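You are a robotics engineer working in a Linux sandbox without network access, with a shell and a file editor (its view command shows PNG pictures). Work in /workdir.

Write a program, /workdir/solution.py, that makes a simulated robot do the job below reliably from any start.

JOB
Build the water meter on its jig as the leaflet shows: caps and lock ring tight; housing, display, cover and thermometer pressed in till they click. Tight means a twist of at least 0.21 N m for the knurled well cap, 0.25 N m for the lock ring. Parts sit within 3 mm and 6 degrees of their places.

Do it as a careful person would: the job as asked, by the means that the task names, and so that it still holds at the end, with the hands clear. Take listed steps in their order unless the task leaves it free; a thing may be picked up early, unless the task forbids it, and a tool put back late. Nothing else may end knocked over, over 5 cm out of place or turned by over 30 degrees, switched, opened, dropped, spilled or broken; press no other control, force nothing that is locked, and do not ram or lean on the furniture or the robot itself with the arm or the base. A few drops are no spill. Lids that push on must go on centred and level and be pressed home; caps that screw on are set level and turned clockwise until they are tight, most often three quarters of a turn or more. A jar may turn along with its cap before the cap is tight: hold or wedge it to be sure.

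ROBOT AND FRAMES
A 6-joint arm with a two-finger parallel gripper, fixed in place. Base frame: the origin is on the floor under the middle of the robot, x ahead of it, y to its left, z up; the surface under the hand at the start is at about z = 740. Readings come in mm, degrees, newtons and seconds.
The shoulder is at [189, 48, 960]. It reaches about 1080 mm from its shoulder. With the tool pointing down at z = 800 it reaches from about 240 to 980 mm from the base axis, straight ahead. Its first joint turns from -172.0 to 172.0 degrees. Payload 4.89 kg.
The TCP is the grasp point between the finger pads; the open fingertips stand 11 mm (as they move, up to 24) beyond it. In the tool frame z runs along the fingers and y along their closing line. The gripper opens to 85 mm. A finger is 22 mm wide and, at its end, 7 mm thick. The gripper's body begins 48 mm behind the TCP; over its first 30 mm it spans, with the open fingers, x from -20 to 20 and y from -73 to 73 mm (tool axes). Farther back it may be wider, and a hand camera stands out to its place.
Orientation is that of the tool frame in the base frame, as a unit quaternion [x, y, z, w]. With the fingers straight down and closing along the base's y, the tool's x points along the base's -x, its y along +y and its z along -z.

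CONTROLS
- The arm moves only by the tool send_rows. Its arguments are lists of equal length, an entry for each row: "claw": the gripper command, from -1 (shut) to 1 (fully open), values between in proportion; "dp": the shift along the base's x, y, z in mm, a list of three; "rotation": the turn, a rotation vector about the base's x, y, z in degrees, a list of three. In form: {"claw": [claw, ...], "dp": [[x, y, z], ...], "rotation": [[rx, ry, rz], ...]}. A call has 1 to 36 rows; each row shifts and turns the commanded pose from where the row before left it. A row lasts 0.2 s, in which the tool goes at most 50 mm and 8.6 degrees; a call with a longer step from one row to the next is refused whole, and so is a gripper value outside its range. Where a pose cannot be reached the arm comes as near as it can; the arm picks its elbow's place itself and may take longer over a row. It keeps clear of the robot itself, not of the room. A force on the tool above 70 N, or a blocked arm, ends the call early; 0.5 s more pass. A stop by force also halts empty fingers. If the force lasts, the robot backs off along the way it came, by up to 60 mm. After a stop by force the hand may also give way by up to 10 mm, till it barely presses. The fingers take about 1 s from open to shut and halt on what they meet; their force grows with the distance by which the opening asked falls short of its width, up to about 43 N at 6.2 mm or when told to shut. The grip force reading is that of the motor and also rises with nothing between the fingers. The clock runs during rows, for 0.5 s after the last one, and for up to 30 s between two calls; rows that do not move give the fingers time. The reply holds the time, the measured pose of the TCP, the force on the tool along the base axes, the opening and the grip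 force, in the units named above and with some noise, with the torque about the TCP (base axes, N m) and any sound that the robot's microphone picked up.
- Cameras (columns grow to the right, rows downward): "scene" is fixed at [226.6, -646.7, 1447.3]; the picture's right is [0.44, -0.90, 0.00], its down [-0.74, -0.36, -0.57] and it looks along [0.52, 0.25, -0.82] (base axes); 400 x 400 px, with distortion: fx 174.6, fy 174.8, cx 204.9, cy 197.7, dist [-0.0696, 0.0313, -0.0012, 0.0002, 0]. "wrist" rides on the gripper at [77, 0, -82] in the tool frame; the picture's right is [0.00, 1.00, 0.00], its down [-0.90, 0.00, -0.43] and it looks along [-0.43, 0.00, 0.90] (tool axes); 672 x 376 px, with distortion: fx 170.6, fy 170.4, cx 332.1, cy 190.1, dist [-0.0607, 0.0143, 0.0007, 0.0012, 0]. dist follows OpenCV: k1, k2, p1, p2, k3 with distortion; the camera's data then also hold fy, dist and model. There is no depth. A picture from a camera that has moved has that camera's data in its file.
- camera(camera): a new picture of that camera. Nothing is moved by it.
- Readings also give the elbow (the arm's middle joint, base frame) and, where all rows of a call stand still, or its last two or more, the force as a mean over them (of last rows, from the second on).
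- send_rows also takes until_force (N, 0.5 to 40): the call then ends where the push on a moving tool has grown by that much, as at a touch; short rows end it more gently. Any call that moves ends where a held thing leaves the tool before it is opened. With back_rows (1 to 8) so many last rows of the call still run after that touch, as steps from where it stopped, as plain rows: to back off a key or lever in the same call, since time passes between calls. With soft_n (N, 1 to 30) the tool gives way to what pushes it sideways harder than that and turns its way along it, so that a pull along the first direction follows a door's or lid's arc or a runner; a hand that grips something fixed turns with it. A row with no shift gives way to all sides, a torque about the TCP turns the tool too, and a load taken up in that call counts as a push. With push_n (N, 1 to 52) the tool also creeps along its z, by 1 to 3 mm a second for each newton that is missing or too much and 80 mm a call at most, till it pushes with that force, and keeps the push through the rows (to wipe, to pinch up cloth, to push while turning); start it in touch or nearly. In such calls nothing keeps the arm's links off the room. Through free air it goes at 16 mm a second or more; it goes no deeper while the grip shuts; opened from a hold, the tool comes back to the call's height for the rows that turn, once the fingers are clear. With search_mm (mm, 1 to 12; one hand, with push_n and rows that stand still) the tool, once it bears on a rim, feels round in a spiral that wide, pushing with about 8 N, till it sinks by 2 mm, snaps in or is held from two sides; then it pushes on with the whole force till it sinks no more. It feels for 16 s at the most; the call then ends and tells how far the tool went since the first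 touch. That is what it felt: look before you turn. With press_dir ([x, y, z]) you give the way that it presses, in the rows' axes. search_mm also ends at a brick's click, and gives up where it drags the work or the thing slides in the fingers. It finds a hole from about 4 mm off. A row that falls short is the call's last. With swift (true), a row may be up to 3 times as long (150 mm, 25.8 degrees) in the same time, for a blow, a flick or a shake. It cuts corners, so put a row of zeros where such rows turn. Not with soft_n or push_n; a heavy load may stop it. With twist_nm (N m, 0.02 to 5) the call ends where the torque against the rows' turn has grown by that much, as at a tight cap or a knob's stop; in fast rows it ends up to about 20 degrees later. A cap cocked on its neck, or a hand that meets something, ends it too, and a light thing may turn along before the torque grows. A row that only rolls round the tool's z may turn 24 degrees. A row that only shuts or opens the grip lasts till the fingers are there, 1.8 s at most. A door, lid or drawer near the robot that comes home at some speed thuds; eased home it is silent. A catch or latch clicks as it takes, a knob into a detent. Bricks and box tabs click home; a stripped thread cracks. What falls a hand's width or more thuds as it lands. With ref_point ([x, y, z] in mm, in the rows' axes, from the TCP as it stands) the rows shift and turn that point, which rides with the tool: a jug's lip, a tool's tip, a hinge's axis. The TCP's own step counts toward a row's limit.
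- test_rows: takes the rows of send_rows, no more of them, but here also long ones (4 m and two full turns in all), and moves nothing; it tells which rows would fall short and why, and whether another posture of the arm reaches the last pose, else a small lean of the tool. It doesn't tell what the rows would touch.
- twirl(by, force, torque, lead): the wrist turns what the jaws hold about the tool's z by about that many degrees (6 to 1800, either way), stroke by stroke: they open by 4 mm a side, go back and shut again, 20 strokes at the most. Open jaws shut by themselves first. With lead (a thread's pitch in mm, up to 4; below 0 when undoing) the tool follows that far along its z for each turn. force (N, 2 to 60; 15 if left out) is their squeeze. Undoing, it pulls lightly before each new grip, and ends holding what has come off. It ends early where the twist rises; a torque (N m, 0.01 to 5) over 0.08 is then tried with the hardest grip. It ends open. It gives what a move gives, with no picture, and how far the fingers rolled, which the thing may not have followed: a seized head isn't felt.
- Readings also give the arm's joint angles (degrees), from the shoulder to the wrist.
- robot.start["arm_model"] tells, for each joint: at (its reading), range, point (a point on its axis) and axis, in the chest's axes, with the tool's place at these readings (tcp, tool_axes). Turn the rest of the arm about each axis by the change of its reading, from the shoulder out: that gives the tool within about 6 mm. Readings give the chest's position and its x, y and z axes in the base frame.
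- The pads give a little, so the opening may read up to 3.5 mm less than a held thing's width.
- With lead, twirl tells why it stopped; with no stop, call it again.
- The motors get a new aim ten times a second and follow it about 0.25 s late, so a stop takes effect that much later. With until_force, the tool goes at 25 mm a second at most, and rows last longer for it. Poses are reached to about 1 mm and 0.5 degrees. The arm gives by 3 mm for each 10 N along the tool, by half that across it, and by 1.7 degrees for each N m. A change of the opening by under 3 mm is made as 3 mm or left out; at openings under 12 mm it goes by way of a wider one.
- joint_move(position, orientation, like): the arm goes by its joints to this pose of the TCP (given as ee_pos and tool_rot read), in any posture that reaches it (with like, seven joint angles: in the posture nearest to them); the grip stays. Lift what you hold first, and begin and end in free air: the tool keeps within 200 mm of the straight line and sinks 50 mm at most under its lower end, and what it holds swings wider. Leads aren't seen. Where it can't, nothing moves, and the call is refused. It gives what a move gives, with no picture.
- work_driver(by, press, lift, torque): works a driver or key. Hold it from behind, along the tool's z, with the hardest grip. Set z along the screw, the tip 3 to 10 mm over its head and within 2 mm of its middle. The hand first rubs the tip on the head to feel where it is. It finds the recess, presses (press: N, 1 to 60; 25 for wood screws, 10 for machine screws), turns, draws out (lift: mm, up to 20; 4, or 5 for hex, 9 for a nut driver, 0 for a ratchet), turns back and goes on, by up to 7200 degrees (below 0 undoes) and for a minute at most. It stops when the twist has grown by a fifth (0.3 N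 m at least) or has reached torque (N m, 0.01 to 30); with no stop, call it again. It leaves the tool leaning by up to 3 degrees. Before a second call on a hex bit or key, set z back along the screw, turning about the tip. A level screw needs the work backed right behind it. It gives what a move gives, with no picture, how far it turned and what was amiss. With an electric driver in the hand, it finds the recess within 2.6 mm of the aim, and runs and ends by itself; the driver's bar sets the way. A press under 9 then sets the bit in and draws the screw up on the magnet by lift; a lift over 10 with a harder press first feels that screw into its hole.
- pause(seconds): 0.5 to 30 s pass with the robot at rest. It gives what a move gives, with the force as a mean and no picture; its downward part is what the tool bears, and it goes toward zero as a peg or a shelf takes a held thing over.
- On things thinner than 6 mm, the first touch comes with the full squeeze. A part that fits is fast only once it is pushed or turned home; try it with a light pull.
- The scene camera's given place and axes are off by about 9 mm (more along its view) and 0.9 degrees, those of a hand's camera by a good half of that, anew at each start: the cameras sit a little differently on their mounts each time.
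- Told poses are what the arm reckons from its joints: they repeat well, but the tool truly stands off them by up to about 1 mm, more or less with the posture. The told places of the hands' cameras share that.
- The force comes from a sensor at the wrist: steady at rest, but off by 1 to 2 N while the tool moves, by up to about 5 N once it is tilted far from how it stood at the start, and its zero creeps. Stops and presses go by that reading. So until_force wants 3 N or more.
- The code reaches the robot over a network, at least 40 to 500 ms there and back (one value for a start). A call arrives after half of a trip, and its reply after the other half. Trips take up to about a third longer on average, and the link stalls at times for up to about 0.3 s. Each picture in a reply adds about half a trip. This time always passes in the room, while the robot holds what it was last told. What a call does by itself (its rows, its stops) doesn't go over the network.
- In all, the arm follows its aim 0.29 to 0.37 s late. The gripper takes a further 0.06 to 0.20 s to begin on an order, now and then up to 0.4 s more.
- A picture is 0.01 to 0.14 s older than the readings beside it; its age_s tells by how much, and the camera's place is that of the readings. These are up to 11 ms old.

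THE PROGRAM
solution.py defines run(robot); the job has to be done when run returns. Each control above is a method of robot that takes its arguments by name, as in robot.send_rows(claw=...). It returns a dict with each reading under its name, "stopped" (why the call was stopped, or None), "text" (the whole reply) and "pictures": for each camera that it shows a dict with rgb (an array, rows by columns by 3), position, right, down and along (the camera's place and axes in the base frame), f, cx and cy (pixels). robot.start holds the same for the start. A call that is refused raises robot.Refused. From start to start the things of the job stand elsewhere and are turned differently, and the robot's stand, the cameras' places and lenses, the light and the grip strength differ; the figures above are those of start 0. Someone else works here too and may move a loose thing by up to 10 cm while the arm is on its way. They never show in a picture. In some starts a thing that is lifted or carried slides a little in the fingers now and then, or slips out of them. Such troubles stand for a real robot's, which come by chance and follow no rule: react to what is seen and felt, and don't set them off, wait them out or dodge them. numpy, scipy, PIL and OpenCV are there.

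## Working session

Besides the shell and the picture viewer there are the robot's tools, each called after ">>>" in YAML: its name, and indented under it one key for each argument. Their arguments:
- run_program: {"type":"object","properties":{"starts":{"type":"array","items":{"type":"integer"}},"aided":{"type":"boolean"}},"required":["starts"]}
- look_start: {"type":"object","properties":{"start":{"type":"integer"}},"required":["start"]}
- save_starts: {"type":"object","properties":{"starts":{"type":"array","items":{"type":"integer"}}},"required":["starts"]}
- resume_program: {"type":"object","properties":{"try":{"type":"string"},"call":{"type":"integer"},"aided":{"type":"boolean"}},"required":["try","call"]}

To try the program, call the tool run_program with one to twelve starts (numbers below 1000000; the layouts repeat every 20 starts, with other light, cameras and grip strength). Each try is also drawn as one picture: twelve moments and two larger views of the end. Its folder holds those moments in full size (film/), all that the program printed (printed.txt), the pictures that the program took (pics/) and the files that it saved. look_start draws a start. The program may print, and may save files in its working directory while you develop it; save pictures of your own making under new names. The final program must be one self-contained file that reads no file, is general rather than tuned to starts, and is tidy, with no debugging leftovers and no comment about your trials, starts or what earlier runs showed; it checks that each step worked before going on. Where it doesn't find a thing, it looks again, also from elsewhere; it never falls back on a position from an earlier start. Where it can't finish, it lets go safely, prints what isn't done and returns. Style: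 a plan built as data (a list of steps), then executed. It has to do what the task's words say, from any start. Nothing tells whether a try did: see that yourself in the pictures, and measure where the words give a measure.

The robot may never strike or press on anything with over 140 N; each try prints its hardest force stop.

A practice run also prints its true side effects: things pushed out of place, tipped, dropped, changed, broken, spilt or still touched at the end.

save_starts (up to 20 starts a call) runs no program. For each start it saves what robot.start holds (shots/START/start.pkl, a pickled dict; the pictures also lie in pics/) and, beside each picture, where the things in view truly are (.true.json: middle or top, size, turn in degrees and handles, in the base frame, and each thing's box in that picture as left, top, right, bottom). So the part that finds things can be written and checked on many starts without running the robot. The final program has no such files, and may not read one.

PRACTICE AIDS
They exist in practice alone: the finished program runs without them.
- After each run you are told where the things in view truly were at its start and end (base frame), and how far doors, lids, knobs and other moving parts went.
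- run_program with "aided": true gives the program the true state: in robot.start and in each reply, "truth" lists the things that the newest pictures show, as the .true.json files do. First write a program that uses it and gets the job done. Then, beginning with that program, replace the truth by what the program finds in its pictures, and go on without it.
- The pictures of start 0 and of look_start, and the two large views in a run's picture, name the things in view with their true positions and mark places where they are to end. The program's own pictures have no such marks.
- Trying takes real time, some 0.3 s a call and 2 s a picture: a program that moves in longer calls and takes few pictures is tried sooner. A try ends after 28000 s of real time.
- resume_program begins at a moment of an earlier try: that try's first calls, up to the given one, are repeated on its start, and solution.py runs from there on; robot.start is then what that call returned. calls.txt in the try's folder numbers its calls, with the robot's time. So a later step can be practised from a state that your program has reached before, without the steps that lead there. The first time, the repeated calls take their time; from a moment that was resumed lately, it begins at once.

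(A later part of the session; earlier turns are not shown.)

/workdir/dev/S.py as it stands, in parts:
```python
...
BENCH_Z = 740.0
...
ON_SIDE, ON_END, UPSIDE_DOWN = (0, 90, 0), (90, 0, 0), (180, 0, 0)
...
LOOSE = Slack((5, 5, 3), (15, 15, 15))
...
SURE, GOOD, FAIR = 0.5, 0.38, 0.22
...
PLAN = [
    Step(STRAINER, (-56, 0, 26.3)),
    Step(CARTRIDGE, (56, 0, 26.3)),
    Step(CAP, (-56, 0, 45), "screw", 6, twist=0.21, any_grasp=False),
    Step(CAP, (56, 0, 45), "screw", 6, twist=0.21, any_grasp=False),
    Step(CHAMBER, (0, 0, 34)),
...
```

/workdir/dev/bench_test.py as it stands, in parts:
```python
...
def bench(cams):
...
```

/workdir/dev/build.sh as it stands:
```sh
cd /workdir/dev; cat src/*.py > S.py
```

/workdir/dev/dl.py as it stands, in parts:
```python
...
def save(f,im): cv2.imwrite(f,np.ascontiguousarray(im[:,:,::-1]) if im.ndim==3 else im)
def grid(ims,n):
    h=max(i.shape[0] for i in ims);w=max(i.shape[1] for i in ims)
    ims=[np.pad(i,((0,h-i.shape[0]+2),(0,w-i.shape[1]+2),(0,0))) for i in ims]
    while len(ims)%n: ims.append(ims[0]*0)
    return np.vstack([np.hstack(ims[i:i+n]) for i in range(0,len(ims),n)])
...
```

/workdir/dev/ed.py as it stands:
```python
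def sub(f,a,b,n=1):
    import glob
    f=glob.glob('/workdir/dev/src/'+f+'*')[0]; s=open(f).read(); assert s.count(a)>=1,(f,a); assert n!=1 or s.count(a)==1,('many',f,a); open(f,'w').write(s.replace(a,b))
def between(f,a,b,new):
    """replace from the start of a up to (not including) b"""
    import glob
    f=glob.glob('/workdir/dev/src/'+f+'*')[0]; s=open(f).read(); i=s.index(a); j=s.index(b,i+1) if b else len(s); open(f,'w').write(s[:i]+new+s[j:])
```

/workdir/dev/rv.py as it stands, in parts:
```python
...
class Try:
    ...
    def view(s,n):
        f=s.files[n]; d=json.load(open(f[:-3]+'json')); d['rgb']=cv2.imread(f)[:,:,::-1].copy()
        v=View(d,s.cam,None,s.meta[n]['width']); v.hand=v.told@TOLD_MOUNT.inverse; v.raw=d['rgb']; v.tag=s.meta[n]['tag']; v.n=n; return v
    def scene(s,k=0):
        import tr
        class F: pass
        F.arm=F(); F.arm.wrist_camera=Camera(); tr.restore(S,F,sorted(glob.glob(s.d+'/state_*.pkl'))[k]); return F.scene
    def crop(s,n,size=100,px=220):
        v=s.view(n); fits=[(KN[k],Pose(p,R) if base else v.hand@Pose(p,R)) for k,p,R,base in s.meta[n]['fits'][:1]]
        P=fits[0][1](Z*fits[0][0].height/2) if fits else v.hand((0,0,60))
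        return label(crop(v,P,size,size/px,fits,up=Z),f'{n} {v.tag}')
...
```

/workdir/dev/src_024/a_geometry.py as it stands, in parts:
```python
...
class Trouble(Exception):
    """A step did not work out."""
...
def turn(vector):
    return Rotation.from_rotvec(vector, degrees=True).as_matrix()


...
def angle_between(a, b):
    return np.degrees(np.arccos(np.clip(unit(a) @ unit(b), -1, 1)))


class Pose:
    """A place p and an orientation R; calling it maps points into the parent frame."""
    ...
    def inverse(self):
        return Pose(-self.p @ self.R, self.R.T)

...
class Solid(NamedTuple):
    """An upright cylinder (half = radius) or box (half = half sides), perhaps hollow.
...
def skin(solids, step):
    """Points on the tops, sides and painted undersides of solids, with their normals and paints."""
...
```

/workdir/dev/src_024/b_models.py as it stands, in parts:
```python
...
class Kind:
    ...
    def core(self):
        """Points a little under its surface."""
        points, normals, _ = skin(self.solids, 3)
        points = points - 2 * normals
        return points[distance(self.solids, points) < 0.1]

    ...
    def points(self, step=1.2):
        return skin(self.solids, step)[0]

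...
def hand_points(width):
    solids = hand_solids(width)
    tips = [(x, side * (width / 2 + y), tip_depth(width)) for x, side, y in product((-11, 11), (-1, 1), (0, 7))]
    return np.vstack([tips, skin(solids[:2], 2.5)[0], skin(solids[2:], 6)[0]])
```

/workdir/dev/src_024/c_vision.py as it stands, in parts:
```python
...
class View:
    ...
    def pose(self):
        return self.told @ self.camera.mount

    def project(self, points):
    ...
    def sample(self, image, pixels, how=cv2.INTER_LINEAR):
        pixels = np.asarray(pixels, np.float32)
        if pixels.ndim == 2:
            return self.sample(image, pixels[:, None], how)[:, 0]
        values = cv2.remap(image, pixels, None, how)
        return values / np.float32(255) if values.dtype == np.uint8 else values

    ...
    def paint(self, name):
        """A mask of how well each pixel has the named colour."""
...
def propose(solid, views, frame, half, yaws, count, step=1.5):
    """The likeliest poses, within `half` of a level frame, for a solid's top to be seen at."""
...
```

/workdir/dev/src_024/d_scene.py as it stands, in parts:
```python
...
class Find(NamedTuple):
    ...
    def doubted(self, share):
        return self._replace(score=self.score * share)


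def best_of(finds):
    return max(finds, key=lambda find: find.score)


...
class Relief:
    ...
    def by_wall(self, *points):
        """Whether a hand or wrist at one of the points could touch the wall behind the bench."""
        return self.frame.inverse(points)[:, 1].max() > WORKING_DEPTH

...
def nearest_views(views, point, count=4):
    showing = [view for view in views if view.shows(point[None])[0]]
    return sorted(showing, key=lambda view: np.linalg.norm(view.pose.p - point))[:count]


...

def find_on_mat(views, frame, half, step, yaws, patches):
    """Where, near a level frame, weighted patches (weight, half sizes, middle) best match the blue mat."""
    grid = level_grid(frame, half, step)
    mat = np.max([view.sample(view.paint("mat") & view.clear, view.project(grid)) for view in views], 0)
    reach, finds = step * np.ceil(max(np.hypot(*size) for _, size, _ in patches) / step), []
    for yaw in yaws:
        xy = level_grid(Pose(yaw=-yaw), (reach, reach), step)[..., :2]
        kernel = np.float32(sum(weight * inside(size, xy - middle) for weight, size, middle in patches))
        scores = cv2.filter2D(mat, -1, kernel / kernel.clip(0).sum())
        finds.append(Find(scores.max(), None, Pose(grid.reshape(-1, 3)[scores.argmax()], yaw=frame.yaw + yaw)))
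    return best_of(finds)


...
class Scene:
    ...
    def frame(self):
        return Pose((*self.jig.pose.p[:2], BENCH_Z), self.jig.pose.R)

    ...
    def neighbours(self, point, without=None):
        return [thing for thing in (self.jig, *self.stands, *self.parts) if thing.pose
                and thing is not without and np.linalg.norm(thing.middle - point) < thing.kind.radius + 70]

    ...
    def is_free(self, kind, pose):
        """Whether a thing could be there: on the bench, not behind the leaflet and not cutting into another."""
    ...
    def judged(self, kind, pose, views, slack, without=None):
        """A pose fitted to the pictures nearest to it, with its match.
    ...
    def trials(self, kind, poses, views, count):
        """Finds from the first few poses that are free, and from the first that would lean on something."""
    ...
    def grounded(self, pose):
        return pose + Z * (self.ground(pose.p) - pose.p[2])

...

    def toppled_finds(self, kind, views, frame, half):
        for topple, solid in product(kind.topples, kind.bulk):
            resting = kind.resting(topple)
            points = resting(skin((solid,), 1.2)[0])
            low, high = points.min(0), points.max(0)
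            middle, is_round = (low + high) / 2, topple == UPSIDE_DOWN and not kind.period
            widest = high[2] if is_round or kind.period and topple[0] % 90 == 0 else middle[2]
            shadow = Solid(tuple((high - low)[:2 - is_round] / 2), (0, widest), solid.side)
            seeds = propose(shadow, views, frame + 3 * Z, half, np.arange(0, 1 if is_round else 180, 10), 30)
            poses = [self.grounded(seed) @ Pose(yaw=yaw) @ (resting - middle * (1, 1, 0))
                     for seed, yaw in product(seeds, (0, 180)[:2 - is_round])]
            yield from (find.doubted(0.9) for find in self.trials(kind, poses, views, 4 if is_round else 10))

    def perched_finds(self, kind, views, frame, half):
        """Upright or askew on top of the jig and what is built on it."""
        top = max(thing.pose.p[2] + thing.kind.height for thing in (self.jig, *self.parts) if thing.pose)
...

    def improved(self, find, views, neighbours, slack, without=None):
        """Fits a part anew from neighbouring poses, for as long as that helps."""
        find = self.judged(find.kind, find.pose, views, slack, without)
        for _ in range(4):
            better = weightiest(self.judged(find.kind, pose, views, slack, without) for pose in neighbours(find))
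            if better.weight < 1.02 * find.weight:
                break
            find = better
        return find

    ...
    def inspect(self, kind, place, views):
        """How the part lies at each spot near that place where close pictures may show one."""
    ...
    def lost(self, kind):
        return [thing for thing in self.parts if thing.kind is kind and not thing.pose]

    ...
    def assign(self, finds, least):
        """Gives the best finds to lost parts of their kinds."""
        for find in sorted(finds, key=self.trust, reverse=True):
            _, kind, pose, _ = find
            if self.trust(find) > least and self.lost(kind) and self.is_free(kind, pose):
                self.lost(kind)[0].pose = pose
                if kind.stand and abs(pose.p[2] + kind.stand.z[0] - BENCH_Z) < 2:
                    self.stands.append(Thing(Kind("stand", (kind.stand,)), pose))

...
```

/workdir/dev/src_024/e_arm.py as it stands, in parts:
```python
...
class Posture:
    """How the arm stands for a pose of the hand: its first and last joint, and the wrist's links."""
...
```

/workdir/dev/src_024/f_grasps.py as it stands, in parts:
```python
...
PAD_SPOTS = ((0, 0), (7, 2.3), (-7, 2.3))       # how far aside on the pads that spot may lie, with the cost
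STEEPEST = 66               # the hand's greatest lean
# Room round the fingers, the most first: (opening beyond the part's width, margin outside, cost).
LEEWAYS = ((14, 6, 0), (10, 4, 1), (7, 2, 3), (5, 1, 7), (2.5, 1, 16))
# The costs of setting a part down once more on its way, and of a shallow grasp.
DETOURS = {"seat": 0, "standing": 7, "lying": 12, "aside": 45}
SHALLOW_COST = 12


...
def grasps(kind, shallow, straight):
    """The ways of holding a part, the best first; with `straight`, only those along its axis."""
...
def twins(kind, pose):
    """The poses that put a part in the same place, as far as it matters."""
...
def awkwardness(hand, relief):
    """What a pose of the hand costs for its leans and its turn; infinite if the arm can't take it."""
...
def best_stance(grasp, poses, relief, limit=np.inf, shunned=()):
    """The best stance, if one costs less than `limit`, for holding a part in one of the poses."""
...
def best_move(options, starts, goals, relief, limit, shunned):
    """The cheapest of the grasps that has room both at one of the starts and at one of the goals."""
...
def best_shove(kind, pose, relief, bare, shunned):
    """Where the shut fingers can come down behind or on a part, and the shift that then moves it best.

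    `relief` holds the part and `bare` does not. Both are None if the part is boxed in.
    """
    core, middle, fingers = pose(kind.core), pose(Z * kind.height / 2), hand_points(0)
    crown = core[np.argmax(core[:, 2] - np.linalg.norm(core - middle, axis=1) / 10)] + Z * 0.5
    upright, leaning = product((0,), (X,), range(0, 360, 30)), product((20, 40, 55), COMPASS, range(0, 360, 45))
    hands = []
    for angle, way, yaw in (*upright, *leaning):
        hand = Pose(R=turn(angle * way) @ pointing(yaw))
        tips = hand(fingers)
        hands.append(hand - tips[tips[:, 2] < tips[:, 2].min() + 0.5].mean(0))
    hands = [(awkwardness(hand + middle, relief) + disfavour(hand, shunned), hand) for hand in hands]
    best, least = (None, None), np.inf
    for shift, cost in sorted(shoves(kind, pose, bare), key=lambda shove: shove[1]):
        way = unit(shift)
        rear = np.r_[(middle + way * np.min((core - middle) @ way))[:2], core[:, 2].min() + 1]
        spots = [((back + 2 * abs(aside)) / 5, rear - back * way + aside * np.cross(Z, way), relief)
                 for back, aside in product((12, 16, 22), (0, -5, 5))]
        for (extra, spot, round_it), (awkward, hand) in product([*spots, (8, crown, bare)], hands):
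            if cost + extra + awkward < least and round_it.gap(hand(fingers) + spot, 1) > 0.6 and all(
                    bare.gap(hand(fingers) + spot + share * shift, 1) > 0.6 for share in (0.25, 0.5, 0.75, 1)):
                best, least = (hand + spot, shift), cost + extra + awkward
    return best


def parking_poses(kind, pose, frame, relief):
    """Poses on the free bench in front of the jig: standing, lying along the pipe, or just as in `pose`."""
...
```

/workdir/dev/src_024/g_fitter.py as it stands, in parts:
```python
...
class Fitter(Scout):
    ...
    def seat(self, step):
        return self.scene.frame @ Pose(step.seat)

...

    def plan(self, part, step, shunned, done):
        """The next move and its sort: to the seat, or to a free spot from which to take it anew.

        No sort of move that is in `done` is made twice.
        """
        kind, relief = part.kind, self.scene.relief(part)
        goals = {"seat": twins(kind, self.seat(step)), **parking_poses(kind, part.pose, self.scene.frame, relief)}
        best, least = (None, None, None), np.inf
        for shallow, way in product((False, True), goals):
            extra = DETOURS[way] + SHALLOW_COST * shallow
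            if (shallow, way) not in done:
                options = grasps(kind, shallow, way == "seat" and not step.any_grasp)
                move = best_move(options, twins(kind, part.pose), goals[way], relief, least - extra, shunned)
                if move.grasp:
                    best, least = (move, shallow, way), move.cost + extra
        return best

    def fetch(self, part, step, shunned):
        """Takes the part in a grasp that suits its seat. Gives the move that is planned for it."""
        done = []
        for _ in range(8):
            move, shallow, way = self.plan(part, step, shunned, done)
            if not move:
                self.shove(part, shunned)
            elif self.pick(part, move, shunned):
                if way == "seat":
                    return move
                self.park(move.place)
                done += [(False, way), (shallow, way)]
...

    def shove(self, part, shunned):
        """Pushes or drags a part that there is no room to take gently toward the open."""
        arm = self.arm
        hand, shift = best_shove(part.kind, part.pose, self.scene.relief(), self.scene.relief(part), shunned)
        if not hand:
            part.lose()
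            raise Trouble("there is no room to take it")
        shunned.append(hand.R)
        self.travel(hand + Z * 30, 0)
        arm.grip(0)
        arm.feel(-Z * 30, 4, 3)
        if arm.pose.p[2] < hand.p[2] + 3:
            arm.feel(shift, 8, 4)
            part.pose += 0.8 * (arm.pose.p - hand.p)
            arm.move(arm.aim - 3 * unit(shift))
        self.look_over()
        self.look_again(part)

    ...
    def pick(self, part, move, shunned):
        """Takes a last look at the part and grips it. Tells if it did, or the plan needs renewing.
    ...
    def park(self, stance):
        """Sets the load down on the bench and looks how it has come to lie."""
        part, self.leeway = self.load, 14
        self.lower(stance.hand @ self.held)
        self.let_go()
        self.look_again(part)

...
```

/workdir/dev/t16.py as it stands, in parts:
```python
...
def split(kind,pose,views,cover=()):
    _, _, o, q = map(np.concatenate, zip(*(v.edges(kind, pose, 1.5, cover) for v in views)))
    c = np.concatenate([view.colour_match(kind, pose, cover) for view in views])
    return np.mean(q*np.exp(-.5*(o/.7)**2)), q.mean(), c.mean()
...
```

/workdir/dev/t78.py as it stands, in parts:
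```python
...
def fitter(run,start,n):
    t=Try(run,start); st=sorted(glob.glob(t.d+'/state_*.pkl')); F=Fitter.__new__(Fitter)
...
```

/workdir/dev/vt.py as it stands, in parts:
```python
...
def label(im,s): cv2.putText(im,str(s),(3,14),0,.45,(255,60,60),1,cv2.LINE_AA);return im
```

```bash
cd /workdir/dev; cat > t79.py <<'E'
from t78 import *
t,F=fitter(24,196,520); sc=F.scene; step=PLAN[5]; part=[p for p in sc.parts if p.kind is IMPELLER][0]
k,p,R,b=[e for n,e in t.meta.items() if 535<n<548 and e['fits'] and 'pick' in e['tag']][0]['fits'][0]; part.pose=Pose(p,R)
relief=sc.relief(part); goals={"seat": twins(IMPELLER, F.seat(step)), **parking_poses(IMPELLER, part.pose, sc.frame, relief)}
for shallow in (False,True):
  for g in grasps(IMPELLER,shallow,False):
    s=best_stance(g,twins(IMPELLER,part.pose),relief)
    if s.hand and angle_between(g.held.R[:,2],-Z)<70: print(shallow,round(g.cost,1),round(s.cost,1),{w:round(best_stance(g,goals[w],relief).cost,1) for w in goals})
print(F.plan(part,step,[],[])[1:])
print([(p.kind.name[:8],sc.frame.inverse(p.pose.p).round().tolist()) for p in sc.parts if p.pose and abs(sc.frame.inverse(p.pose.p)[0])<200])
E
python3 t79.py; grep -n -B12 -A3 'g5.2 w12 .lean6' ../runs/024_start196/trace.txt | cut -c1-150 | head -30
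```

```text
False 5.3 4.3 {'seat': inf, 'standing': inf, 'lying': np.float64(3.4), 'aside': np.float64(4.3)}
True 5.0 4.3 {'seat': inf, 'standing': inf, 'lying': np.float64(3.4), 'aside': np.float64(4.3)}
True 5.3 4.3 {'seat': inf, 'standing': inf, 'lying': np.float64(3.4), 'aside': np.float64(4.3)}
(False, 'lying')
[('mesh str', [-56.0, -0.0, 26.0]), ('knurled ', [-56.0, -0.0, 45.0]), ('knurled ', [56.0, -0.0, 45.0]), ('measurin', [-0.0, -0.0, 34.0]), ('impeller', [-21.0, -153.0, 23.0]), ('drive ma', [186.0, -11.0, 4.0]), ('shield r', [189.0, 53.0, 4.0]), ('lithium ', [120.0, -170.0, -0.0]), ('thermome', [192.0, -139.0, 4.0])]
743-  look_round
744-   #536 t1297.2 3r [   6.5 -138.3   89.1] F [ 0.1  0.7 -0.4] Tz -0.02 w 25.9 q 71 
745-   #537 t1298.8 4r [  39.8 -125.9   88.9] F [ 0.7  1.1 -0.5] Tz -0.05 w 85.3 q 72 
746-   #538 pic TRUE [   3.  -141.8][-10.  32.] y115 t107
747-   #539 t1302.8 15r [  0.5 -98.4  77.7] F [-1.   0.1 -0.4] Tz 0.01 w 85.3 q -5 
748-   #540 pic TRUE [   3.  -141.8][-10.  32.] y115 t107
749-   #541 t1306.8 15r [ -40.5 -126.9   77.5] F [-1.  -0.2  0.9] Tz -0.02 w 85.3 q -82 
750-   #542 pic TRUE [   3.  -141.8][-10.  32.] y115 t107
751-  assign>0.22 impeller:0.64
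752-      <impeller 0.64 [ -20.3 -153.6   23. ] y-154 t111.4>
753-      <impeller 0.04 [  -9.3 -155.7   -0. ] y-0 t0.0>
754-      <impeller 0.02 [ -25.9 -144.7   -0. ] y0 t0.0>
755: plan -> c5.6 g5.2 w12 [lean6 yaw-63 +14]->[lean6 yaw-18 +14] False aside
756- pick
757-  #543 t1312.9 2r [ -40.6 -127.1   89.3] F [-1.4 -0.5  0.9] Tz -0.03 w 85.3 q -82 
758-  #544 t1317.8 21r [  14.9 -136.8   88. ] F [-0.6 -0.4  1.1] Tz 0.0 w 26.5 q 54 
```

```bash
cd /workdir/dev; cat >> t79.py <<'E'
g=[g for g in grasps(IMPELLER,False,False) if best_stance(g,twins(IMPELLER,part.pose),relief).hand and angle_between(g.held.R[:,2],-Z)<70][0]
for p in goals['seat'][::2]:
    h=p@g.held.inverse; P=Posture(h); pts=h(hand_points(15)); d=pts[:,2]-relief.at(pts,1); w=hand_points(15)[np.argmin(d)]
    print((h.R[:,2]@sc.frame.R),'awk',round(awkwardness(h,relief),1),'stretch',round(P.stretch),'roll',round(P.roll),'jgap',round(relief.gap(P.joints,50)),'wall',relief.by_wall(h.p,*P.joints),'gap',round(d.min(),1),w)
E
python3 t79.py | tail -12; for s in 184 187 189 192 194; do awk '/^== impeller/{f=1} /^== bowl/{f=0} f' ../runs/024_start$s/trace.txt | grep -E 'plan|hover' | cut -c1-110 | tail -n +3; echo; done
```

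```text
[-0.6  0.6 -0.5] awk 6.0 stretch 413 roll 50 jgap 148 wall False gap -9.8 [  9.8 -14.5  23.2]
[-0.8  0.2 -0.5] awk 6.7 stretch 508 roll 107 jgap 183 wall False gap -9.8 [  9.8 -14.5  23.2]
[-0.8 -0.2 -0.5] awk 7.5 stretch 656 roll 144 jgap 161 wall False gap -11.5 [11.  14.5 24.5]
[-0.6 -0.6 -0.5] awk inf stretch 768 roll 163 jgap 69 wall False gap -9.8 [  9.8 -14.5  23.2]
[-0.2 -0.8 -0.5] awk inf stretch 833 roll 175 jgap -46 wall False gap -18.9 [  43.6  -17.6 -227. ]
[ 0.2 -0.8 -0.5] awk inf stretch 846 roll 173 jgap -42 wall False gap -14.6 [  43.6   17.6 -227. ]
[ 0.6 -0.6 -0.5] awk inf stretch 805 roll 160 jgap 80 wall False gap -9.8 [  9.8 -14.5  23.2]
[ 0.8 -0.2 -0.5] awk 7.3 stretch 710 roll 138 jgap 192 wall False gap -9.8 [ 9.8 14.5 23.2]
[ 0.8  0.2 -0.5] awk 6.5 stretch 576 roll 94 jgap 181 wall False gap -11.5 [11.  14.5 24.5]
[ 0.6  0.6 -0.5] awk 5.9 stretch 485 roll 40 jgap 126 wall False gap -9.8 [  9.8 -14.5  23.2]
[ 0.2  0.8 -0.5] awk 5.8 stretch 414 roll 10 jgap 118 wall False gap -9.8 [  9.8 -14.5  23.2]
[-0.2  0.8 -0.5] awk 5.8 stretch 384 roll 14 jgap 119 wall False gap -11.5 [11.  14.5 24.5]
 plan -> c0.0 g0.0 w12 [lean0 yaw15 +14]->[lean0 yaw0 +14] False seat
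  hover <impeller 0.37 [-180.3   -6.9    4. ] y0 t0.0> moved [ 0.6 -0.9 -0. ]

 plan -> c5.8 g4.5 w12 [lean1 yaw-62 +14]->[lean15 yaw70 +14] False lying
  hover <impeller 0.44 [-127.3    3.9   17.3] y120 t89.4> moved [-0.   0.1  0.1]
 plan -> c14.6 g4.5 w12 [lean64 yaw-101 +14]->[lean45 yaw15 +14] False standing
  hover <impeller 0.56 [ -25.  -138.9   20.9] y141 t109.0> moved [ 0.5 -0.2  0.1]
 plan -> c0.0 g0.0 w12 [lean0 yaw15 +14]->[lean0 yaw0 +14] False seat
  hover <impeller 0.42 [   0.5 -139.9    0. ] y-0 t0.0> moved [-0.6  0.4  0. ]

 plan -> c5.7 g5.2 w12 [lean3 yaw45 +14]->[lean0 yaw70 +14] False lying
  hover <impeller 0.37 [-163.    25.5   20.4] y133 t108.3> moved [ 0.2 -0.3  0.1]
 plan -> c6.0 g5.2 w12 [lean3 yaw70 +14]->[lean0 yaw70 +14] True lying
  hover <impeller 0.45 [ -22.8 -131.3   20.2] y160 t108.2> moved [-0.  -1.5  0.1]
 plan -> c16.9 g6.5 w12 [lean63 yaw-109 +14]->[lean45 yaw0 +14] True standing
  hover <impeller 0.60 [ -23.7 -132.2   20.7] y-169 t108.5> moved [-0.  -0.6  0. ]
 plan -> c0.0 g0.0 w12 [lean0 yaw-0 +14]->[lean0 yaw-0 +14] False seat
  hover <impeller 0.45 [   0.1 -139.2   -0. ] y0 t0.0> moved [-0.5  0.3  0. ]

 plan -> c5.7 g5.2 w12 [lean2 yaw-20 +14]->[lean0 yaw-70 +14] False lying
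  hover <impeller 0.43 [-65.3 -78.8  19.6] y71 t107.4> moved [-0.6  0.2  0. ]
 plan -> c14.6 g4.5 w12 [lean63 yaw110 +14]->[lean45 yaw-0 +14] False standing
  hover <impeller 0.58 [  23.3 -130.9   20. ] y20 t107.9> moved [ 0.4 -0.3  0. ]
 plan -> c0.0 g0.0 w12 [lean0 yaw-0 +14]->[lean0 yaw0 +14] False seat
  hover <impeller 0.40 [  -1.2 -141.3    0. ] y-0 t0.0> moved [ 0.1  0.4 -0. ]

 plan -> c0.0 g0.0 w12 [lean0 yaw30 +14]->[lean0 yaw-0 +14] False seat
  hover <impeller 0.43 [-246.3    6.7    4. ] y0 t0.0> moved [-0.3  0.1  0. ]
```

```bash
cd /workdir/dev; awk '/^== non-return/{f=1} /^== knurled/{f=0} f' ../runs/024_start196/trace.txt | awk '/^ shove/{f=1} /look_over/{f=0} f' | grep -E 'until|shove' | cut -c1-130; awk '/^== non-return/{f=1} /^== knurled/{f=0} f' ../runs/024_start196/trace.txt | grep -E 'plan|!!' | tail -4; python3 - <<'E'
from rv import *
t=Try(24,196); sc=t.scene(1); P=sc.frame((-119,16,7))
ns=[n for n,e in t.meta.items() if 55<n<68 and 'look_round' in e['tag']][:3]
ims=[label(crop(t.view(n),P,110,.4,up=Z),n) for n in ns]
t=Try(24,189); sc=t.scene(1); P=np.array([579,-457,747.]); print(sc.frame.inverse(P))
ns=[n for n,e in t.meta.items() if 'thermometer look_round' in e['tag']]
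ns=sorted(ns,key=lambda n:np.linalg.norm(t.view(n).pose.p-P))[:3]
ims+=[label(crop(t.view(n),P,110,.4,up=Z),n) for n in ns]
for s,P,tag in ((180,(627,-383,817),'impeller'),(190,(570,-286,814),'bell'),(194,(572,-304,805),'ring')):
    t=Try(24,s); P=np.array(P,float); ns=[n for n,e in t.meta.items() if tag+' look_round' in e['tag']][-14:]
    ns=sorted(ns,key=lambda n:np.linalg.norm(t.view(n).pose.p-P))[:2]
    ims+=[label(crop(t.view(n),P,110,.4,up=Z),f'{s} {n}') for n in ns]
dl.save('a.png',dl.grid(ims,4))
E
```

```text
 shove
  #68 t168.7 10r until_force=4 [-124.7    9.8   39.3] F [-0.6 -0.2  0.7] Tz 0.02 w 0.0 q -8 
  #69 t171.5 10r until_force=8 [-135.2  -29.4   39.2] F [ 0.2 -0.7  0.2] Tz 0.01 w 0.0 q -7 
 shove
  #108 t257.9 10r until_force=4 [-122.1    8.5   39.1] F [ 0.2 -0.1  0.7] Tz 0.03 w 0.0 q 52 
  #109 t260.7 10r until_force=8 [-133.2  -30.4   39.1] F [ 0.7  0.1 -0.1] Tz -0.01 w 0.0 q 53 
 shove
  #148 t349.5 10r until_force=4 [-124.8   10.1   38.6] F [-0.3  0.6  1.9] Tz 0.02 w 0.0 q -68 
  #149 t352.3 10r until_force=8 [-135.1  -28.6   39.2] F [-0.2 -0.2  0.9] Tz 0.01 w 0.0 q -66 
 shove
  #188 t446.3 10r until_force=4 [-122.7    5.1   38.7] F [-0.9  0.8  3.5] Tz 0.04 w 0.0 q 112 
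  #189 t449.0 10r until_force=8 [-133.2  -34.2   38.9] F [-0.1  0.1 -0.4] Tz 0.0 w 0.0 q 113 
 shove
  #228 t544.6 10r until_force=4 [-123.3    3.8   38.9] F [0.  0.3 0.7] Tz 0.02 w 0.0 q -128 
  #229 t547.4 10r until_force=8 [-133.4  -35.2   39.1] F [ 0.3  0.2 -0.1] Tz 0.01 w 0.0 q -127 
 shove
  #268 t644.0 10r until_force=4 [-132.     9.4   40. ] F [0.7 0.7 1.6] Tz 0.11 w 0.0 q -24 
  #269 t646.8 10r until_force=8 [-142.   -29.4   39.5] F [1.4 0.8 0.6] Tz 0.1 w 0.0 q -23 
 shove
  #308 t743.9 10r until_force=4 [-123.6   -8.1   41. ] F [-0.8  0.   2.4] Tz -0.02 w 0.0 q 36 STOP row 10: the force on the tool c
  #309 t746.8 11r until_force=8 [-113.5  -45.7   40.4] F [-0.8  0.1  2.7] Tz -0.02 w 0.0 q 35 
 shove
  #348 t840.8 10r until_force=4 [-125.5  -16.5   40.1] F [-0.9 -0.1  1.8] Tz 0.02 w 0.0 q -40 
  #349 t843.7 11r until_force=8 [-115.7  -54.2   39.5] F [-0.5  0.5  0.9] Tz -0.05 w 0.0 q -41 
 plan -> None None None
 plan -> None None None
 plan -> None None None
   !! TOO LONG
[150.2 -27.    7. ]
```

View /workdir/dev/a.png

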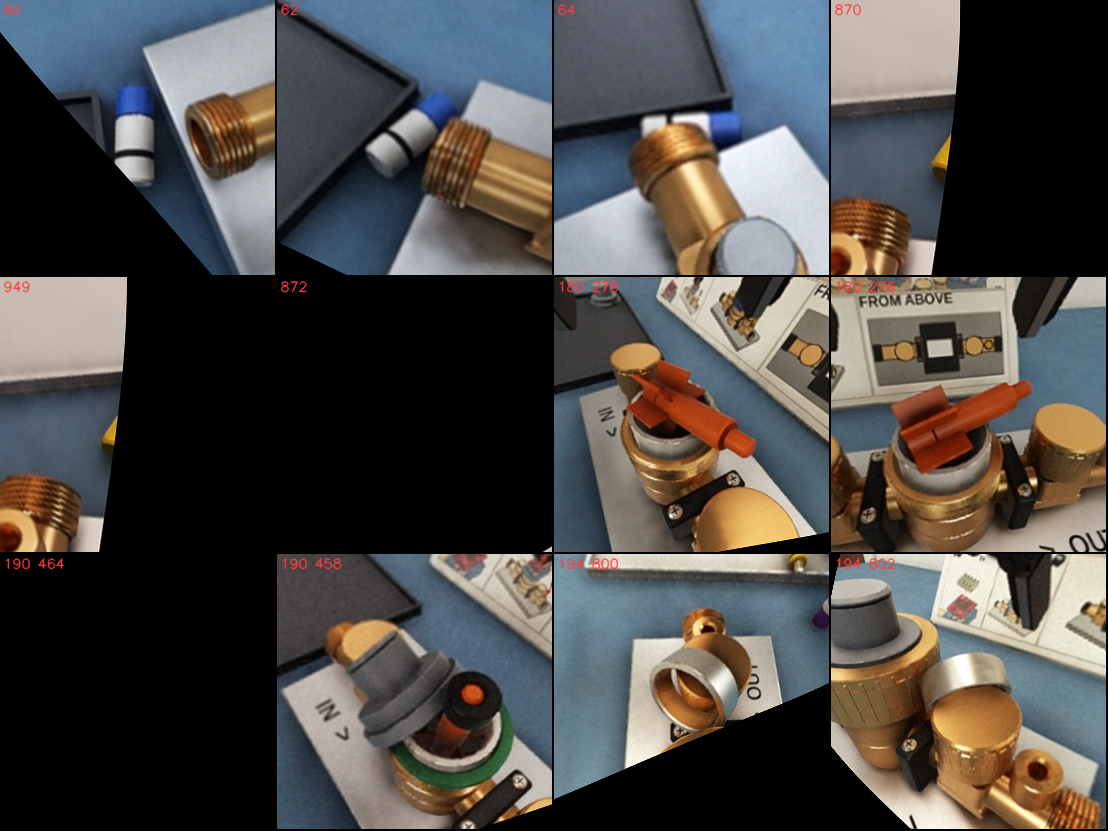

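```bash
cd /workdir/dev; awk '/^== plug-in/{f=1} /^== head cover/{f=0} f' ../runs/024_start189/trace.txt | grep -v '^ *#[0-9]* t[0-9]' | grep -v 'pic$' | cut -c1-130 | awk '!/pic TRUE/ || !seen[$4 $5 $6]++' | head -32; cat > t80.py <<'E'
from t78 import *
t,F=fitter(24,189,860); sc=F.scene; P=np.array([579,-457,747.])
ns=[n for n,e in t.meta.items() if 'thermometer search_bench' in e['tag']][:13]; V=[t.view(n) for n in ns]
part=[p for p in sc.parts if p.kind is THERMOMETER][0]; part.pose=None
for f in sorted(sc.toppled_finds(THERMOMETER,V,sc.bench,BENCH_HALF),key=lambda f:-f.score)[:5]: print(round(f.score,2),sc.frame.inverse(f.middle),sc.is_free(f.kind,f.pose))
print([(sc.frame.inverse(x.pose.p),round(x.pose.yaw+135)) for x in sc.trays])
dl.save('a.png',dl.grid([label(crop(v,P,90,.4,[(x.kind,x.pose) for x in sc.trays],up=Z),v.n) for v in nearest_views(V,P)],4))
E
python3 t80.py
```

```text
== plug-in thermometer real 4847 cpu 363 rss 347
 plan -> c12.4 g12.3 w37.5 [lean0 yaw12 +14]->[lean0 yaw-0 +14] False lying
 pick
  #852 pic TRUE [245.   99.5][-1. 15.] y103 t90
  hover <plug-in thermometer 0.53 [262. 104.   7.] y-167 t90.0> moved [-0.2 -0.   0. ]
 park
  lower
   !! it slipped out of the fingers
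 look_round
  #861 pic TRUE [151.  -25.5][-1. 15.] y67 t90
 sight_in_seat -> <plug-in thermometer 0.01 [82.6  0.4 45.7] y0 t1.7>
 assign>0.38
 search
  look_round
  assign>0.50
  assign>0.38
      <plug-in thermometer 0.04 [45.9 22.2 51.3] y0 t180.0>
      <plug-in thermometer 0.02 [92.1 29.6 20.8] y43 t90.0>
 search_bench
  search
   assign>0.38
  search
   look_round
   assign>0.50
   look_round
   assign>0.50
   assign>0.38
       <plug-in thermometer 0.05 [61.2 17.6 51.3] y-45 t180.0>
       <plug-in thermometer 0.04 [51.5 27.5 51.3] y0 t180.0>
  assign>0.22
      <plug-in thermometer 0.05 [61.2 17.6 51.3] y-45 t180.0>
      <plug-in thermometer 0.04 [51.5 27.5 51.3] y0 t180.0>
0.06 [192.6 223.2   7. ] True
0.06 [211.5 223.3   7. ] True
0.06 [224.5 234.1  18.8] True
0.05 [206.5 220.3  18.8] True
0.04 [226.1 244.7   7. ] True
[(array([310.3, -33.1,   0. ]), 11), (array([-306.1,   -7.3,   -0. ]), 3)]
```

View /workdir/dev/a.png

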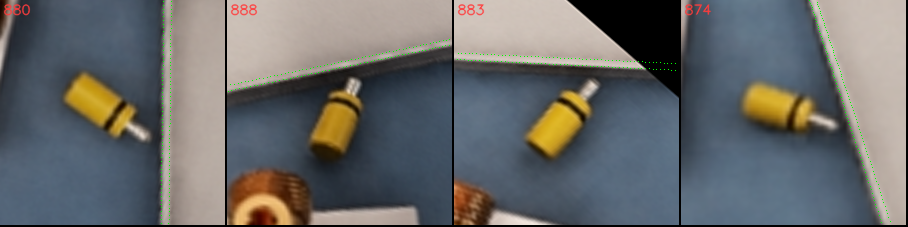

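```bash
cd /workdir/dev; cat > t80.py <<'E'
from t78 import *
t,F=fitter(24,189,860); sc=F.scene; P=np.array([579,-457,747.])
ns=[n for n,e in t.meta.items() if 'thermometer search_bench' in e['tag']][:13]; V=[t.view(n) for n in ns]
part=[p for p in sc.parts if p.kind is THERMOMETER][0]; part.pose=None; kind=THERMOMETER
for topple, solid in product(kind.topples, kind.bulk):
    resting = kind.resting(topple); points = resting(skin((solid,), 1.2)[0]); low, high = points.min(0), points.max(0)
    middle, is_round = (low + high) / 2, topple == UPSIDE_DOWN and not kind.period
    widest = high[2] if is_round or kind.period and topple[0] % 90 == 0 else middle[2]
    shadow = Solid(tuple((high - low)[:2 - is_round] / 2), (0, widest), solid.side)
    seeds = propose(shadow, V, sc.bench + 3 * Z, BENCH_HALF, np.arange(0, 1 if is_round else 180, 10), 30)
    print(topple,shadow)
    for i,seed in enumerate(seeds):
        if np.linalg.norm(seed.p-P)<40:
            for yaw in (0,180):
                pose=sc.grounded(seed) @ Pose(yaw=yaw) @ (resting - middle * (1, 1, 0)); f=sc.judged(kind,pose,V,STANDING)
                print(i,sc.frame.inverse(seed.p),round(seed.yaw+135),yaw,sc.is_free(kind,pose),round(f.score,2),sc.frame.inverse(f.middle))
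for v in nearest_views(V,P):
    px=v.project(np.array([[579,-457,750.]])+sc.frame.R@(-5,5,0)); c=v.sample(v.rgb,px); print(cv2.cvtColor(c[None],cv2.COLOR_RGB2HSV)[0,0].round(2).tolist(),v.sample(v.paint('yellow'),px))
E
python3 t80.py
```

```text
(0, 90, 0) Solid(half=(np.float64(9.35), np.float64(7.0)), z=(0, np.float64(7.0000000000000036)), top='yellow', side='', edges='tbsh', hole=(), at=(0, 0))
0 [141. -23.   3.] 160 0 False 0.49 [150.4 -26.6   7. ]
0 [141. -23.   3.] 160 180 False 0.1 [133.3 -18.6   7. ]
3 [159.  -27.5   3. ] 0 0 False 0.07 [151.8 -31.5   7. ]
3 [159.  -27.5   3. ] 0 180 False 0.04 [169.  -29.7   7. ]
(180, 0, 0) Solid(half=(np.float64(7.0),), z=(0, np.float64(18.7)), top='yellow', side='', edges='tbsh', hole=(), at=(0, 0))
0 [139.5 -24.5   3. ] 0 0 False 0.09 [139.7 -25.6  18.8]
0 [139.5 -24.5   3. ] 0 180 False 0.09 [139.7 -25.4  18.8]
[44.93000030517578, 0.8799999952316284, 0.7699999809265137] [1.]
[41.119998931884766, 0.8600000143051147, 0.7099999785423279] [1.]
[45.84000015258789, 0.8600000143051147, 0.8399999737739563] [1.]
[45.619998931884766, 0.7400000095367432, 0.8100000023841858] [1.]
```

```bash
cd /workdir/dev; cat >> t80.py <<'E'
pose=sc.frame@Pose((133,-20,7))
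for o in sc.neighbours(P): print(o.kind.name,sc.frame.inverse(o.pose.p),round(o.pose.tilt),o.seated)
print(sc.leaflet.pose.inverse(P),sc.bench.inverse(P))
E
python3 t80.py | tail -n +13; grep -E '^ *part ' ../runs/024_start189/trace.txt | grep -E 'holder'; grep -h 'holder:' ../runs/02[14]*/trace.txt | grep -o 'holder:[0-9.]*' | tr '\n' ' '; for d in ../runs/024*; do grep -h 'part thermometer holder' $d/trace.txt; done
```

```text
meter body jig [ 0.  0. -0.] 0 True
stand [143.4 -28.   13. ] 3 False
[197.  -78.9 170.3] [151.  -85.5   7. ]
part thermometer holder [ 238.1 -135.8    4. ] y-0 t0.0
holder:0.73 holder:0.67 holder:0.59 holder:0.64 holder:0.57 holder:0.64 holder:0.78 holder:0.64 holder:0.68 holder:0.79 holder:0.58 holder:0.61 holder:0.80 holder:0.64 holder:0.69 holder:0.64 holder:0.72 holder:0.69 holder:0.72 holder:0.66 holder:0.66 holder:0.60 holder:0.57 holder:0.59 part thermometer holder [ 220.6 -158.9    4. ] y0 t0.0
part thermometer holder [ 231.8 -125.2    4. ] y0 t0.0
part thermometer holder [ 221.6 -162.4    4. ] y0 t0.0
part thermometer holder [ 219.  -126.3    4. ] y0 t0.0
part thermometer holder [ 213.8 -128.2    4. ] y0 t0.0
part thermometer holder [ 238.1 -135.8    4. ] y-0 t0.0
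part thermometer holder [ 203.2 -115.1    4. ] y0 t0.0
part thermometer holder [ 208.1 -130.4    4. ] y0 t0.0
part thermometer holder [ 207.4 -120.4    4. ] y-0 t0.0
part thermometer holder [ 192.5 -138.8    4. ] y0 t0.0
part thermometer holder [ 203.3 -144.9    4. ] y-0 t0.0
part thermometer holder [ 195.2 -157.6    4. ] y0 t0.0
```

```bash
cd /workdir/dev; python3 - <<'E'
from ed import *
sub('d_','''                self.lost(kind)[0].pose = pose
                if kind.stand and abs(pose.p[2] + kind.stand.z[0] - BENCH_Z) < 2:
''','''                part = self.lost(kind)[0]
                part.pose = pose
                if kind.stand and not part.lost_at and abs(pose.p[2] + kind.stand.z[0] - BENCH_Z) < 2:
''')
sub('f_','STEEPEST = 66  ','STEEPEST = 70  ')
sub('f_','''# The costs of setting a part down once more on its way, and of a shallow grasp.
DETOURS = {"seat": 0, "standing": 7, "lying": 12, "aside": 45}
SHALLOW_COST = 12
''','''# The costs of setting a part down once more on its way, of doing so in the same way again, and of a shallow grasp.
DETOURS = {"seat": 0, "standing": 7, "lying": 12, "aside": 45}
REPEAT_COST, SHALLOW_COST = 25, 12
''')
between('g_','''    def plan(self''','''    def shove(''','''    def plan(self, part, step, shunned, done):
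        """The next move and its sort: to the seat, or to a free spot from which to take the part anew."""
        kind, relief = part.kind, self.scene.relief(part)
        goals = {"seat": twins(kind, self.seat(step)), **parking_poses(kind, part.pose, self.scene.frame, relief)}
        best, least = (None, None), np.inf
        for shallow, way in product((False, True), goals):
            extra = DETOURS[way] + REPEAT_COST * done.count(way) + SHALLOW_COST * shallow
            options = grasps(kind, shallow, way == "seat" and not step.any_grasp)
            move = best_move(options, twins(kind, part.pose), goals[way], relief, least - extra, shunned)
            if move.grasp:
                best, least = (move, way), move.cost + extra
        return best

    def fetch(self, part, step, shunned):
        """Takes the part in a grasp that suits its seat. Gives the move that is planned for it."""
        done = []
        for _ in range(8):
            move, way = self.plan(part, step, shunned, done)
            if not move:
                self.shove(part, shunned)
            elif self.pick(part, move, shunned):
                if way == "seat":
                    return move
                self.park(move.place)
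                done.append(way)
        raise Trouble("no grasp suits its seat")

''')
sub('f_','''    crown = core[np.argmax(core[:, 2] - np.linalg.norm(core - middle, axis=1) / 10)] + Z * 0.5
''','''    crown = core[np.argmax(core[:, 2] - np.linalg.norm(core - middle, axis=1) / 10)] - Z * 2
''')
sub('g_','if arm.pose.p[2] < hand.p[2] + 3:','if arm.pose.p[2] < hand.p[2] + 5:')
between('d_','''    def toppled_finds(''','''    def improved(''','''    def toppled_finds(self, kind, views, frame, half):
        for poses in toppled_seeds(kind, views, frame + 3 * Z, half, 30, self.grounded):
            yield from (find.doubted(0.9) for find in self.trials(kind, poses, views, max(4, len(poses) // 6)))

    def perched_finds(self, kind, views, frame, half):
        """Lying in any way on top of the jig and what is built on it."""
        top, finds = max(thing.pose.p[2] + thing.kind.height for thing in (self.jig, *self.parts) if thing.pose), []
        for level in (frame + Z * rise for rise in np.arange(20, top - BENCH_Z + 6, 7)):
            for poses in (propose(kind.solids[0], views, level, half, kind.yaws, 2),
                          *toppled_seeds(kind, views, level, half, 1, lambda pose: pose)):
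                finds += [self.judged(kind, pose, views, LOOSE) for pose in poses]
        finds = sorted(finds, key=lambda find: -find.score)[:6]
        return [self.improved(find, views, tipped, LOOSE).doubted(0.85) for find in finds if find.score > FAIR / 3]

''')
sub('d_','''def find_on_mat(''','''def toppled_seeds(kind, views, frame, half, count, placed):
    """For each way in which a part can rest off its foot, its likeliest poses on a level frame."""
    for topple, solid in product(kind.topples, kind.bulk):
        resting = kind.resting(topple)
        points = resting(skin((solid,), 1.2)[0])
        low, high = points.min(0), points.max(0)
        middle, is_round = (low + high) / 2, topple == UPSIDE_DOWN and not kind.period
        widest = high[2] if is_round or kind.period and topple[0] % 90 == 0 else middle[2]
        shadow = Solid(tuple((high - low)[:2 - is_round] / 2), (0, widest), solid.side)
        seeds = propose(shadow, views, frame, half, np.arange(0, 1 if is_round else 180, 10), count)
        yield [placed(seed) @ Pose(yaw=yaw) @ (resting - middle * (1, 1, 0))
               for seed, yaw in product(seeds, (0, 180)[:2 - is_round])]


def find_on_mat(''')
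E
sh build.sh; cat > t81.py <<'E'
"""perched parts: the inspect on the first close look after a drop"""
from t78 import *
import importlib.util
ims=[]
for a in sys.argv[1:]:
    run,start,kn,n0=a.split(':'); n0=int(n0); t,F=fitter(run,start,n0); sc=F.scene; kind=getattr(S,kn)
    ns=[n for n,e in t.meta.items() if n>=n0 and 'look_round' in e['tag']][:3]; V=[t.view(n) for n in ns]
    part=[p for p in sc.parts if p.kind is kind and not p.seated][0]; part.pose=None
    tr_=[x for n in ns for x in t.meta[n]['truth'] if x['name']==kind.name]
    place=np.mean([v.pose.p+v.pose.R[:,2]*110 for v in V],0); x=min(tr_,key=lambda x:np.linalg.norm(x['centre'][:2]-place[:2])) if tr_ else None
    t0=time.time(); fs=sc.inspect(kind,place,V); print(a,ns,'true',x and (sc.frame.inverse(x['centre']),x['tilt']),f'{time.time()-t0:.0f}s')
    for f in fs[:2]: print('   ',round(f.score,2),sc.frame.inverse(f.middle),round(f.pose.tilt))
    if fs:
        ims+=[label(crop(v,fs[0].middle,90,.45,[(kind,fs[0].pose)],up=Z),a) for v in V]
        if fs[0].score>FAIR: part.pose=fs[0].pose; m,w=F.plan(part,[s for s in PLAN if s.kind is kind][0],[],[]); print('    plan',m and round(m.cost,1),w)
dl.save('a.png',dl.grid(ims,6))
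E
for s in 180:impeller 190:sealing 194:shield; do awk "/^== ${s#*:}/{f=1} f" ../runs/024_start${s%:*}/trace.txt | grep -m1 'practice' | cut -c1-60; done
```

```text
   #202 t470.2 12r [  0.1  -0.8 145.3] F [1.  0.5 0.2] Tz 0.
   #322 t739.7 8r [ -0.1  -0.2 146.8] F [-0.7 -0.2  0.5] Tz 
   #569 t1469.0 10r [  0.2  -0.1 137.9] F [-0.2 -1.4 -0.8] T
```

```bash
cd /workdir/dev; python3 t81.py 24:180:IMPELLER:202 24:190:BELL:322 24:194:SHIELD:569
```

```text
24:180:IMPELLER:202 [204, 206, 208] true (array([11.7,  4.3, 77. ]), 80) 19s
    0.53 [12.6  3.2 78.8] 84
    0.06 [-18.5  40.1  26.4] 105
    plan 12.3 seat
24:190:BELL:322 [324, 326, 328] true (array([-32.5,  -4. ,  78. ]), 72) 38s
    0.2 [-48.5  30.3  33.2] 111
    0.1 [-56.2 -40.9  35. ] 108
24:194:SHIELD:569 [571, 573, 575] true (array([44.9,  8.8, 65. ]), 65) 22s
    0.18 [ 26.7 -27.7  30.5] 90
    0.13 [-40.2  23.2  61. ] 87
```

View /workdir/dev/a.png

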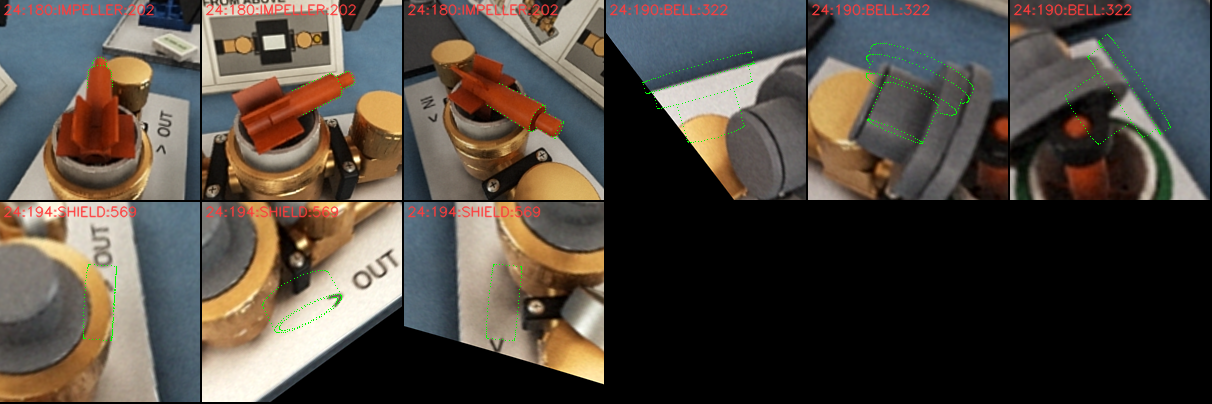

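```bash
cd /workdir/dev; cat > t82.py <<'E'
from t78 import *
for run,start,kind,n0 in ((24,190,BELL,322),(24,194,SHIELD,569)):
    t,F=fitter(run,start,n0); sc=F.scene
    ns=[n for n,e in t.meta.items() if n>=n0 and 'look_round' in e['tag']][:3]; V=[t.view(n) for n in ns]
    part=[p for p in sc.parts if p.kind is kind and not p.seated][0]; part.pose=None
    x=[x for n in ns for x in t.meta[n]['truth'] if x['name']==kind.name][0]; c=np.array(x['centre'],float)
    fs=[]
    for az in range(0,360,20):
        R=turn(Z*az)@turn(Y*x['tilt']); fs.append(sc.judged(kind,Pose(c-R@(Z*kind.height/2),R),V,LOOSE))
    f=sc.improved(best_of(fs),V,tipped,LOOSE); print(kind.name,round(f.score,2),sc.frame.inverse(f.middle),round(f.pose.tilt),f.pose.R[:,2]@sc.frame.R,sc.is_free(kind,f.pose))
    part.pose=f.pose; m,w=F.plan(part,[s for s in PLAN if s.kind is kind][0],[],[]); print('    plan',m and round(m.cost,1),w); part.pose=None
    place=np.mean([v.pose.p+v.pose.R[:,2]*110 for v in V],0); frame,half=Pose((*place[:2], BENCH_Z), sc.frame.R), (36 + kind.radius,) * 2
    for rise in np.arange(34,84,7):
        for j,poses in enumerate(toppled_seeds(kind,V,frame+Z*rise,half,8,lambda p:p)):
            for i,p in enumerate(poses):
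                d=np.linalg.norm(p(Z*kind.height/2)-f.middle); a=angle_between(p.R[:,2],f.pose.R[:,2]); a=min(a,180-a) if kind is SHIELD else a
                if d<12 and a<50:
                    g=sc.judged(kind,p,V,LOOSE); print('     ',rise,j,i,round(d),round(a),round(g.score,2),round(sc.improved(g,V,tipped,LOOSE).score,2))
E
python3 t82.py
```

```text
sealing bell 0.47 [-32.3  -4.1  78.1] 73 [-1.  -0.1  0.3] True
    plan 11.3 seat
      48 1 4 12 41 0.12 0.46
      48 2 1 12 38 0.14 0.23
      55 1 3 7 38 0.11 0.16
      55 1 5 10 40 0.11 0.12
      55 1 7 7 44 0.12 0.18
      55 2 1 8 38 0.1 0.21
      55 2 7 5 38 0.12 0.16
      62 1 1 6 38 0.11 0.21
      62 1 5 12 38 0.13 0.15
      62 2 3 11 38 0.09 0.14
      62 2 11 5 38 0.14 0.22
      69 0 1 10 38 0.11 0.23
      69 1 0 11 41 0.1 0.14
shield ring 0.54 [45.3  8.9 65.3] 67 [-0.7  0.6  0.4] True
    plan 25.9 lying
```

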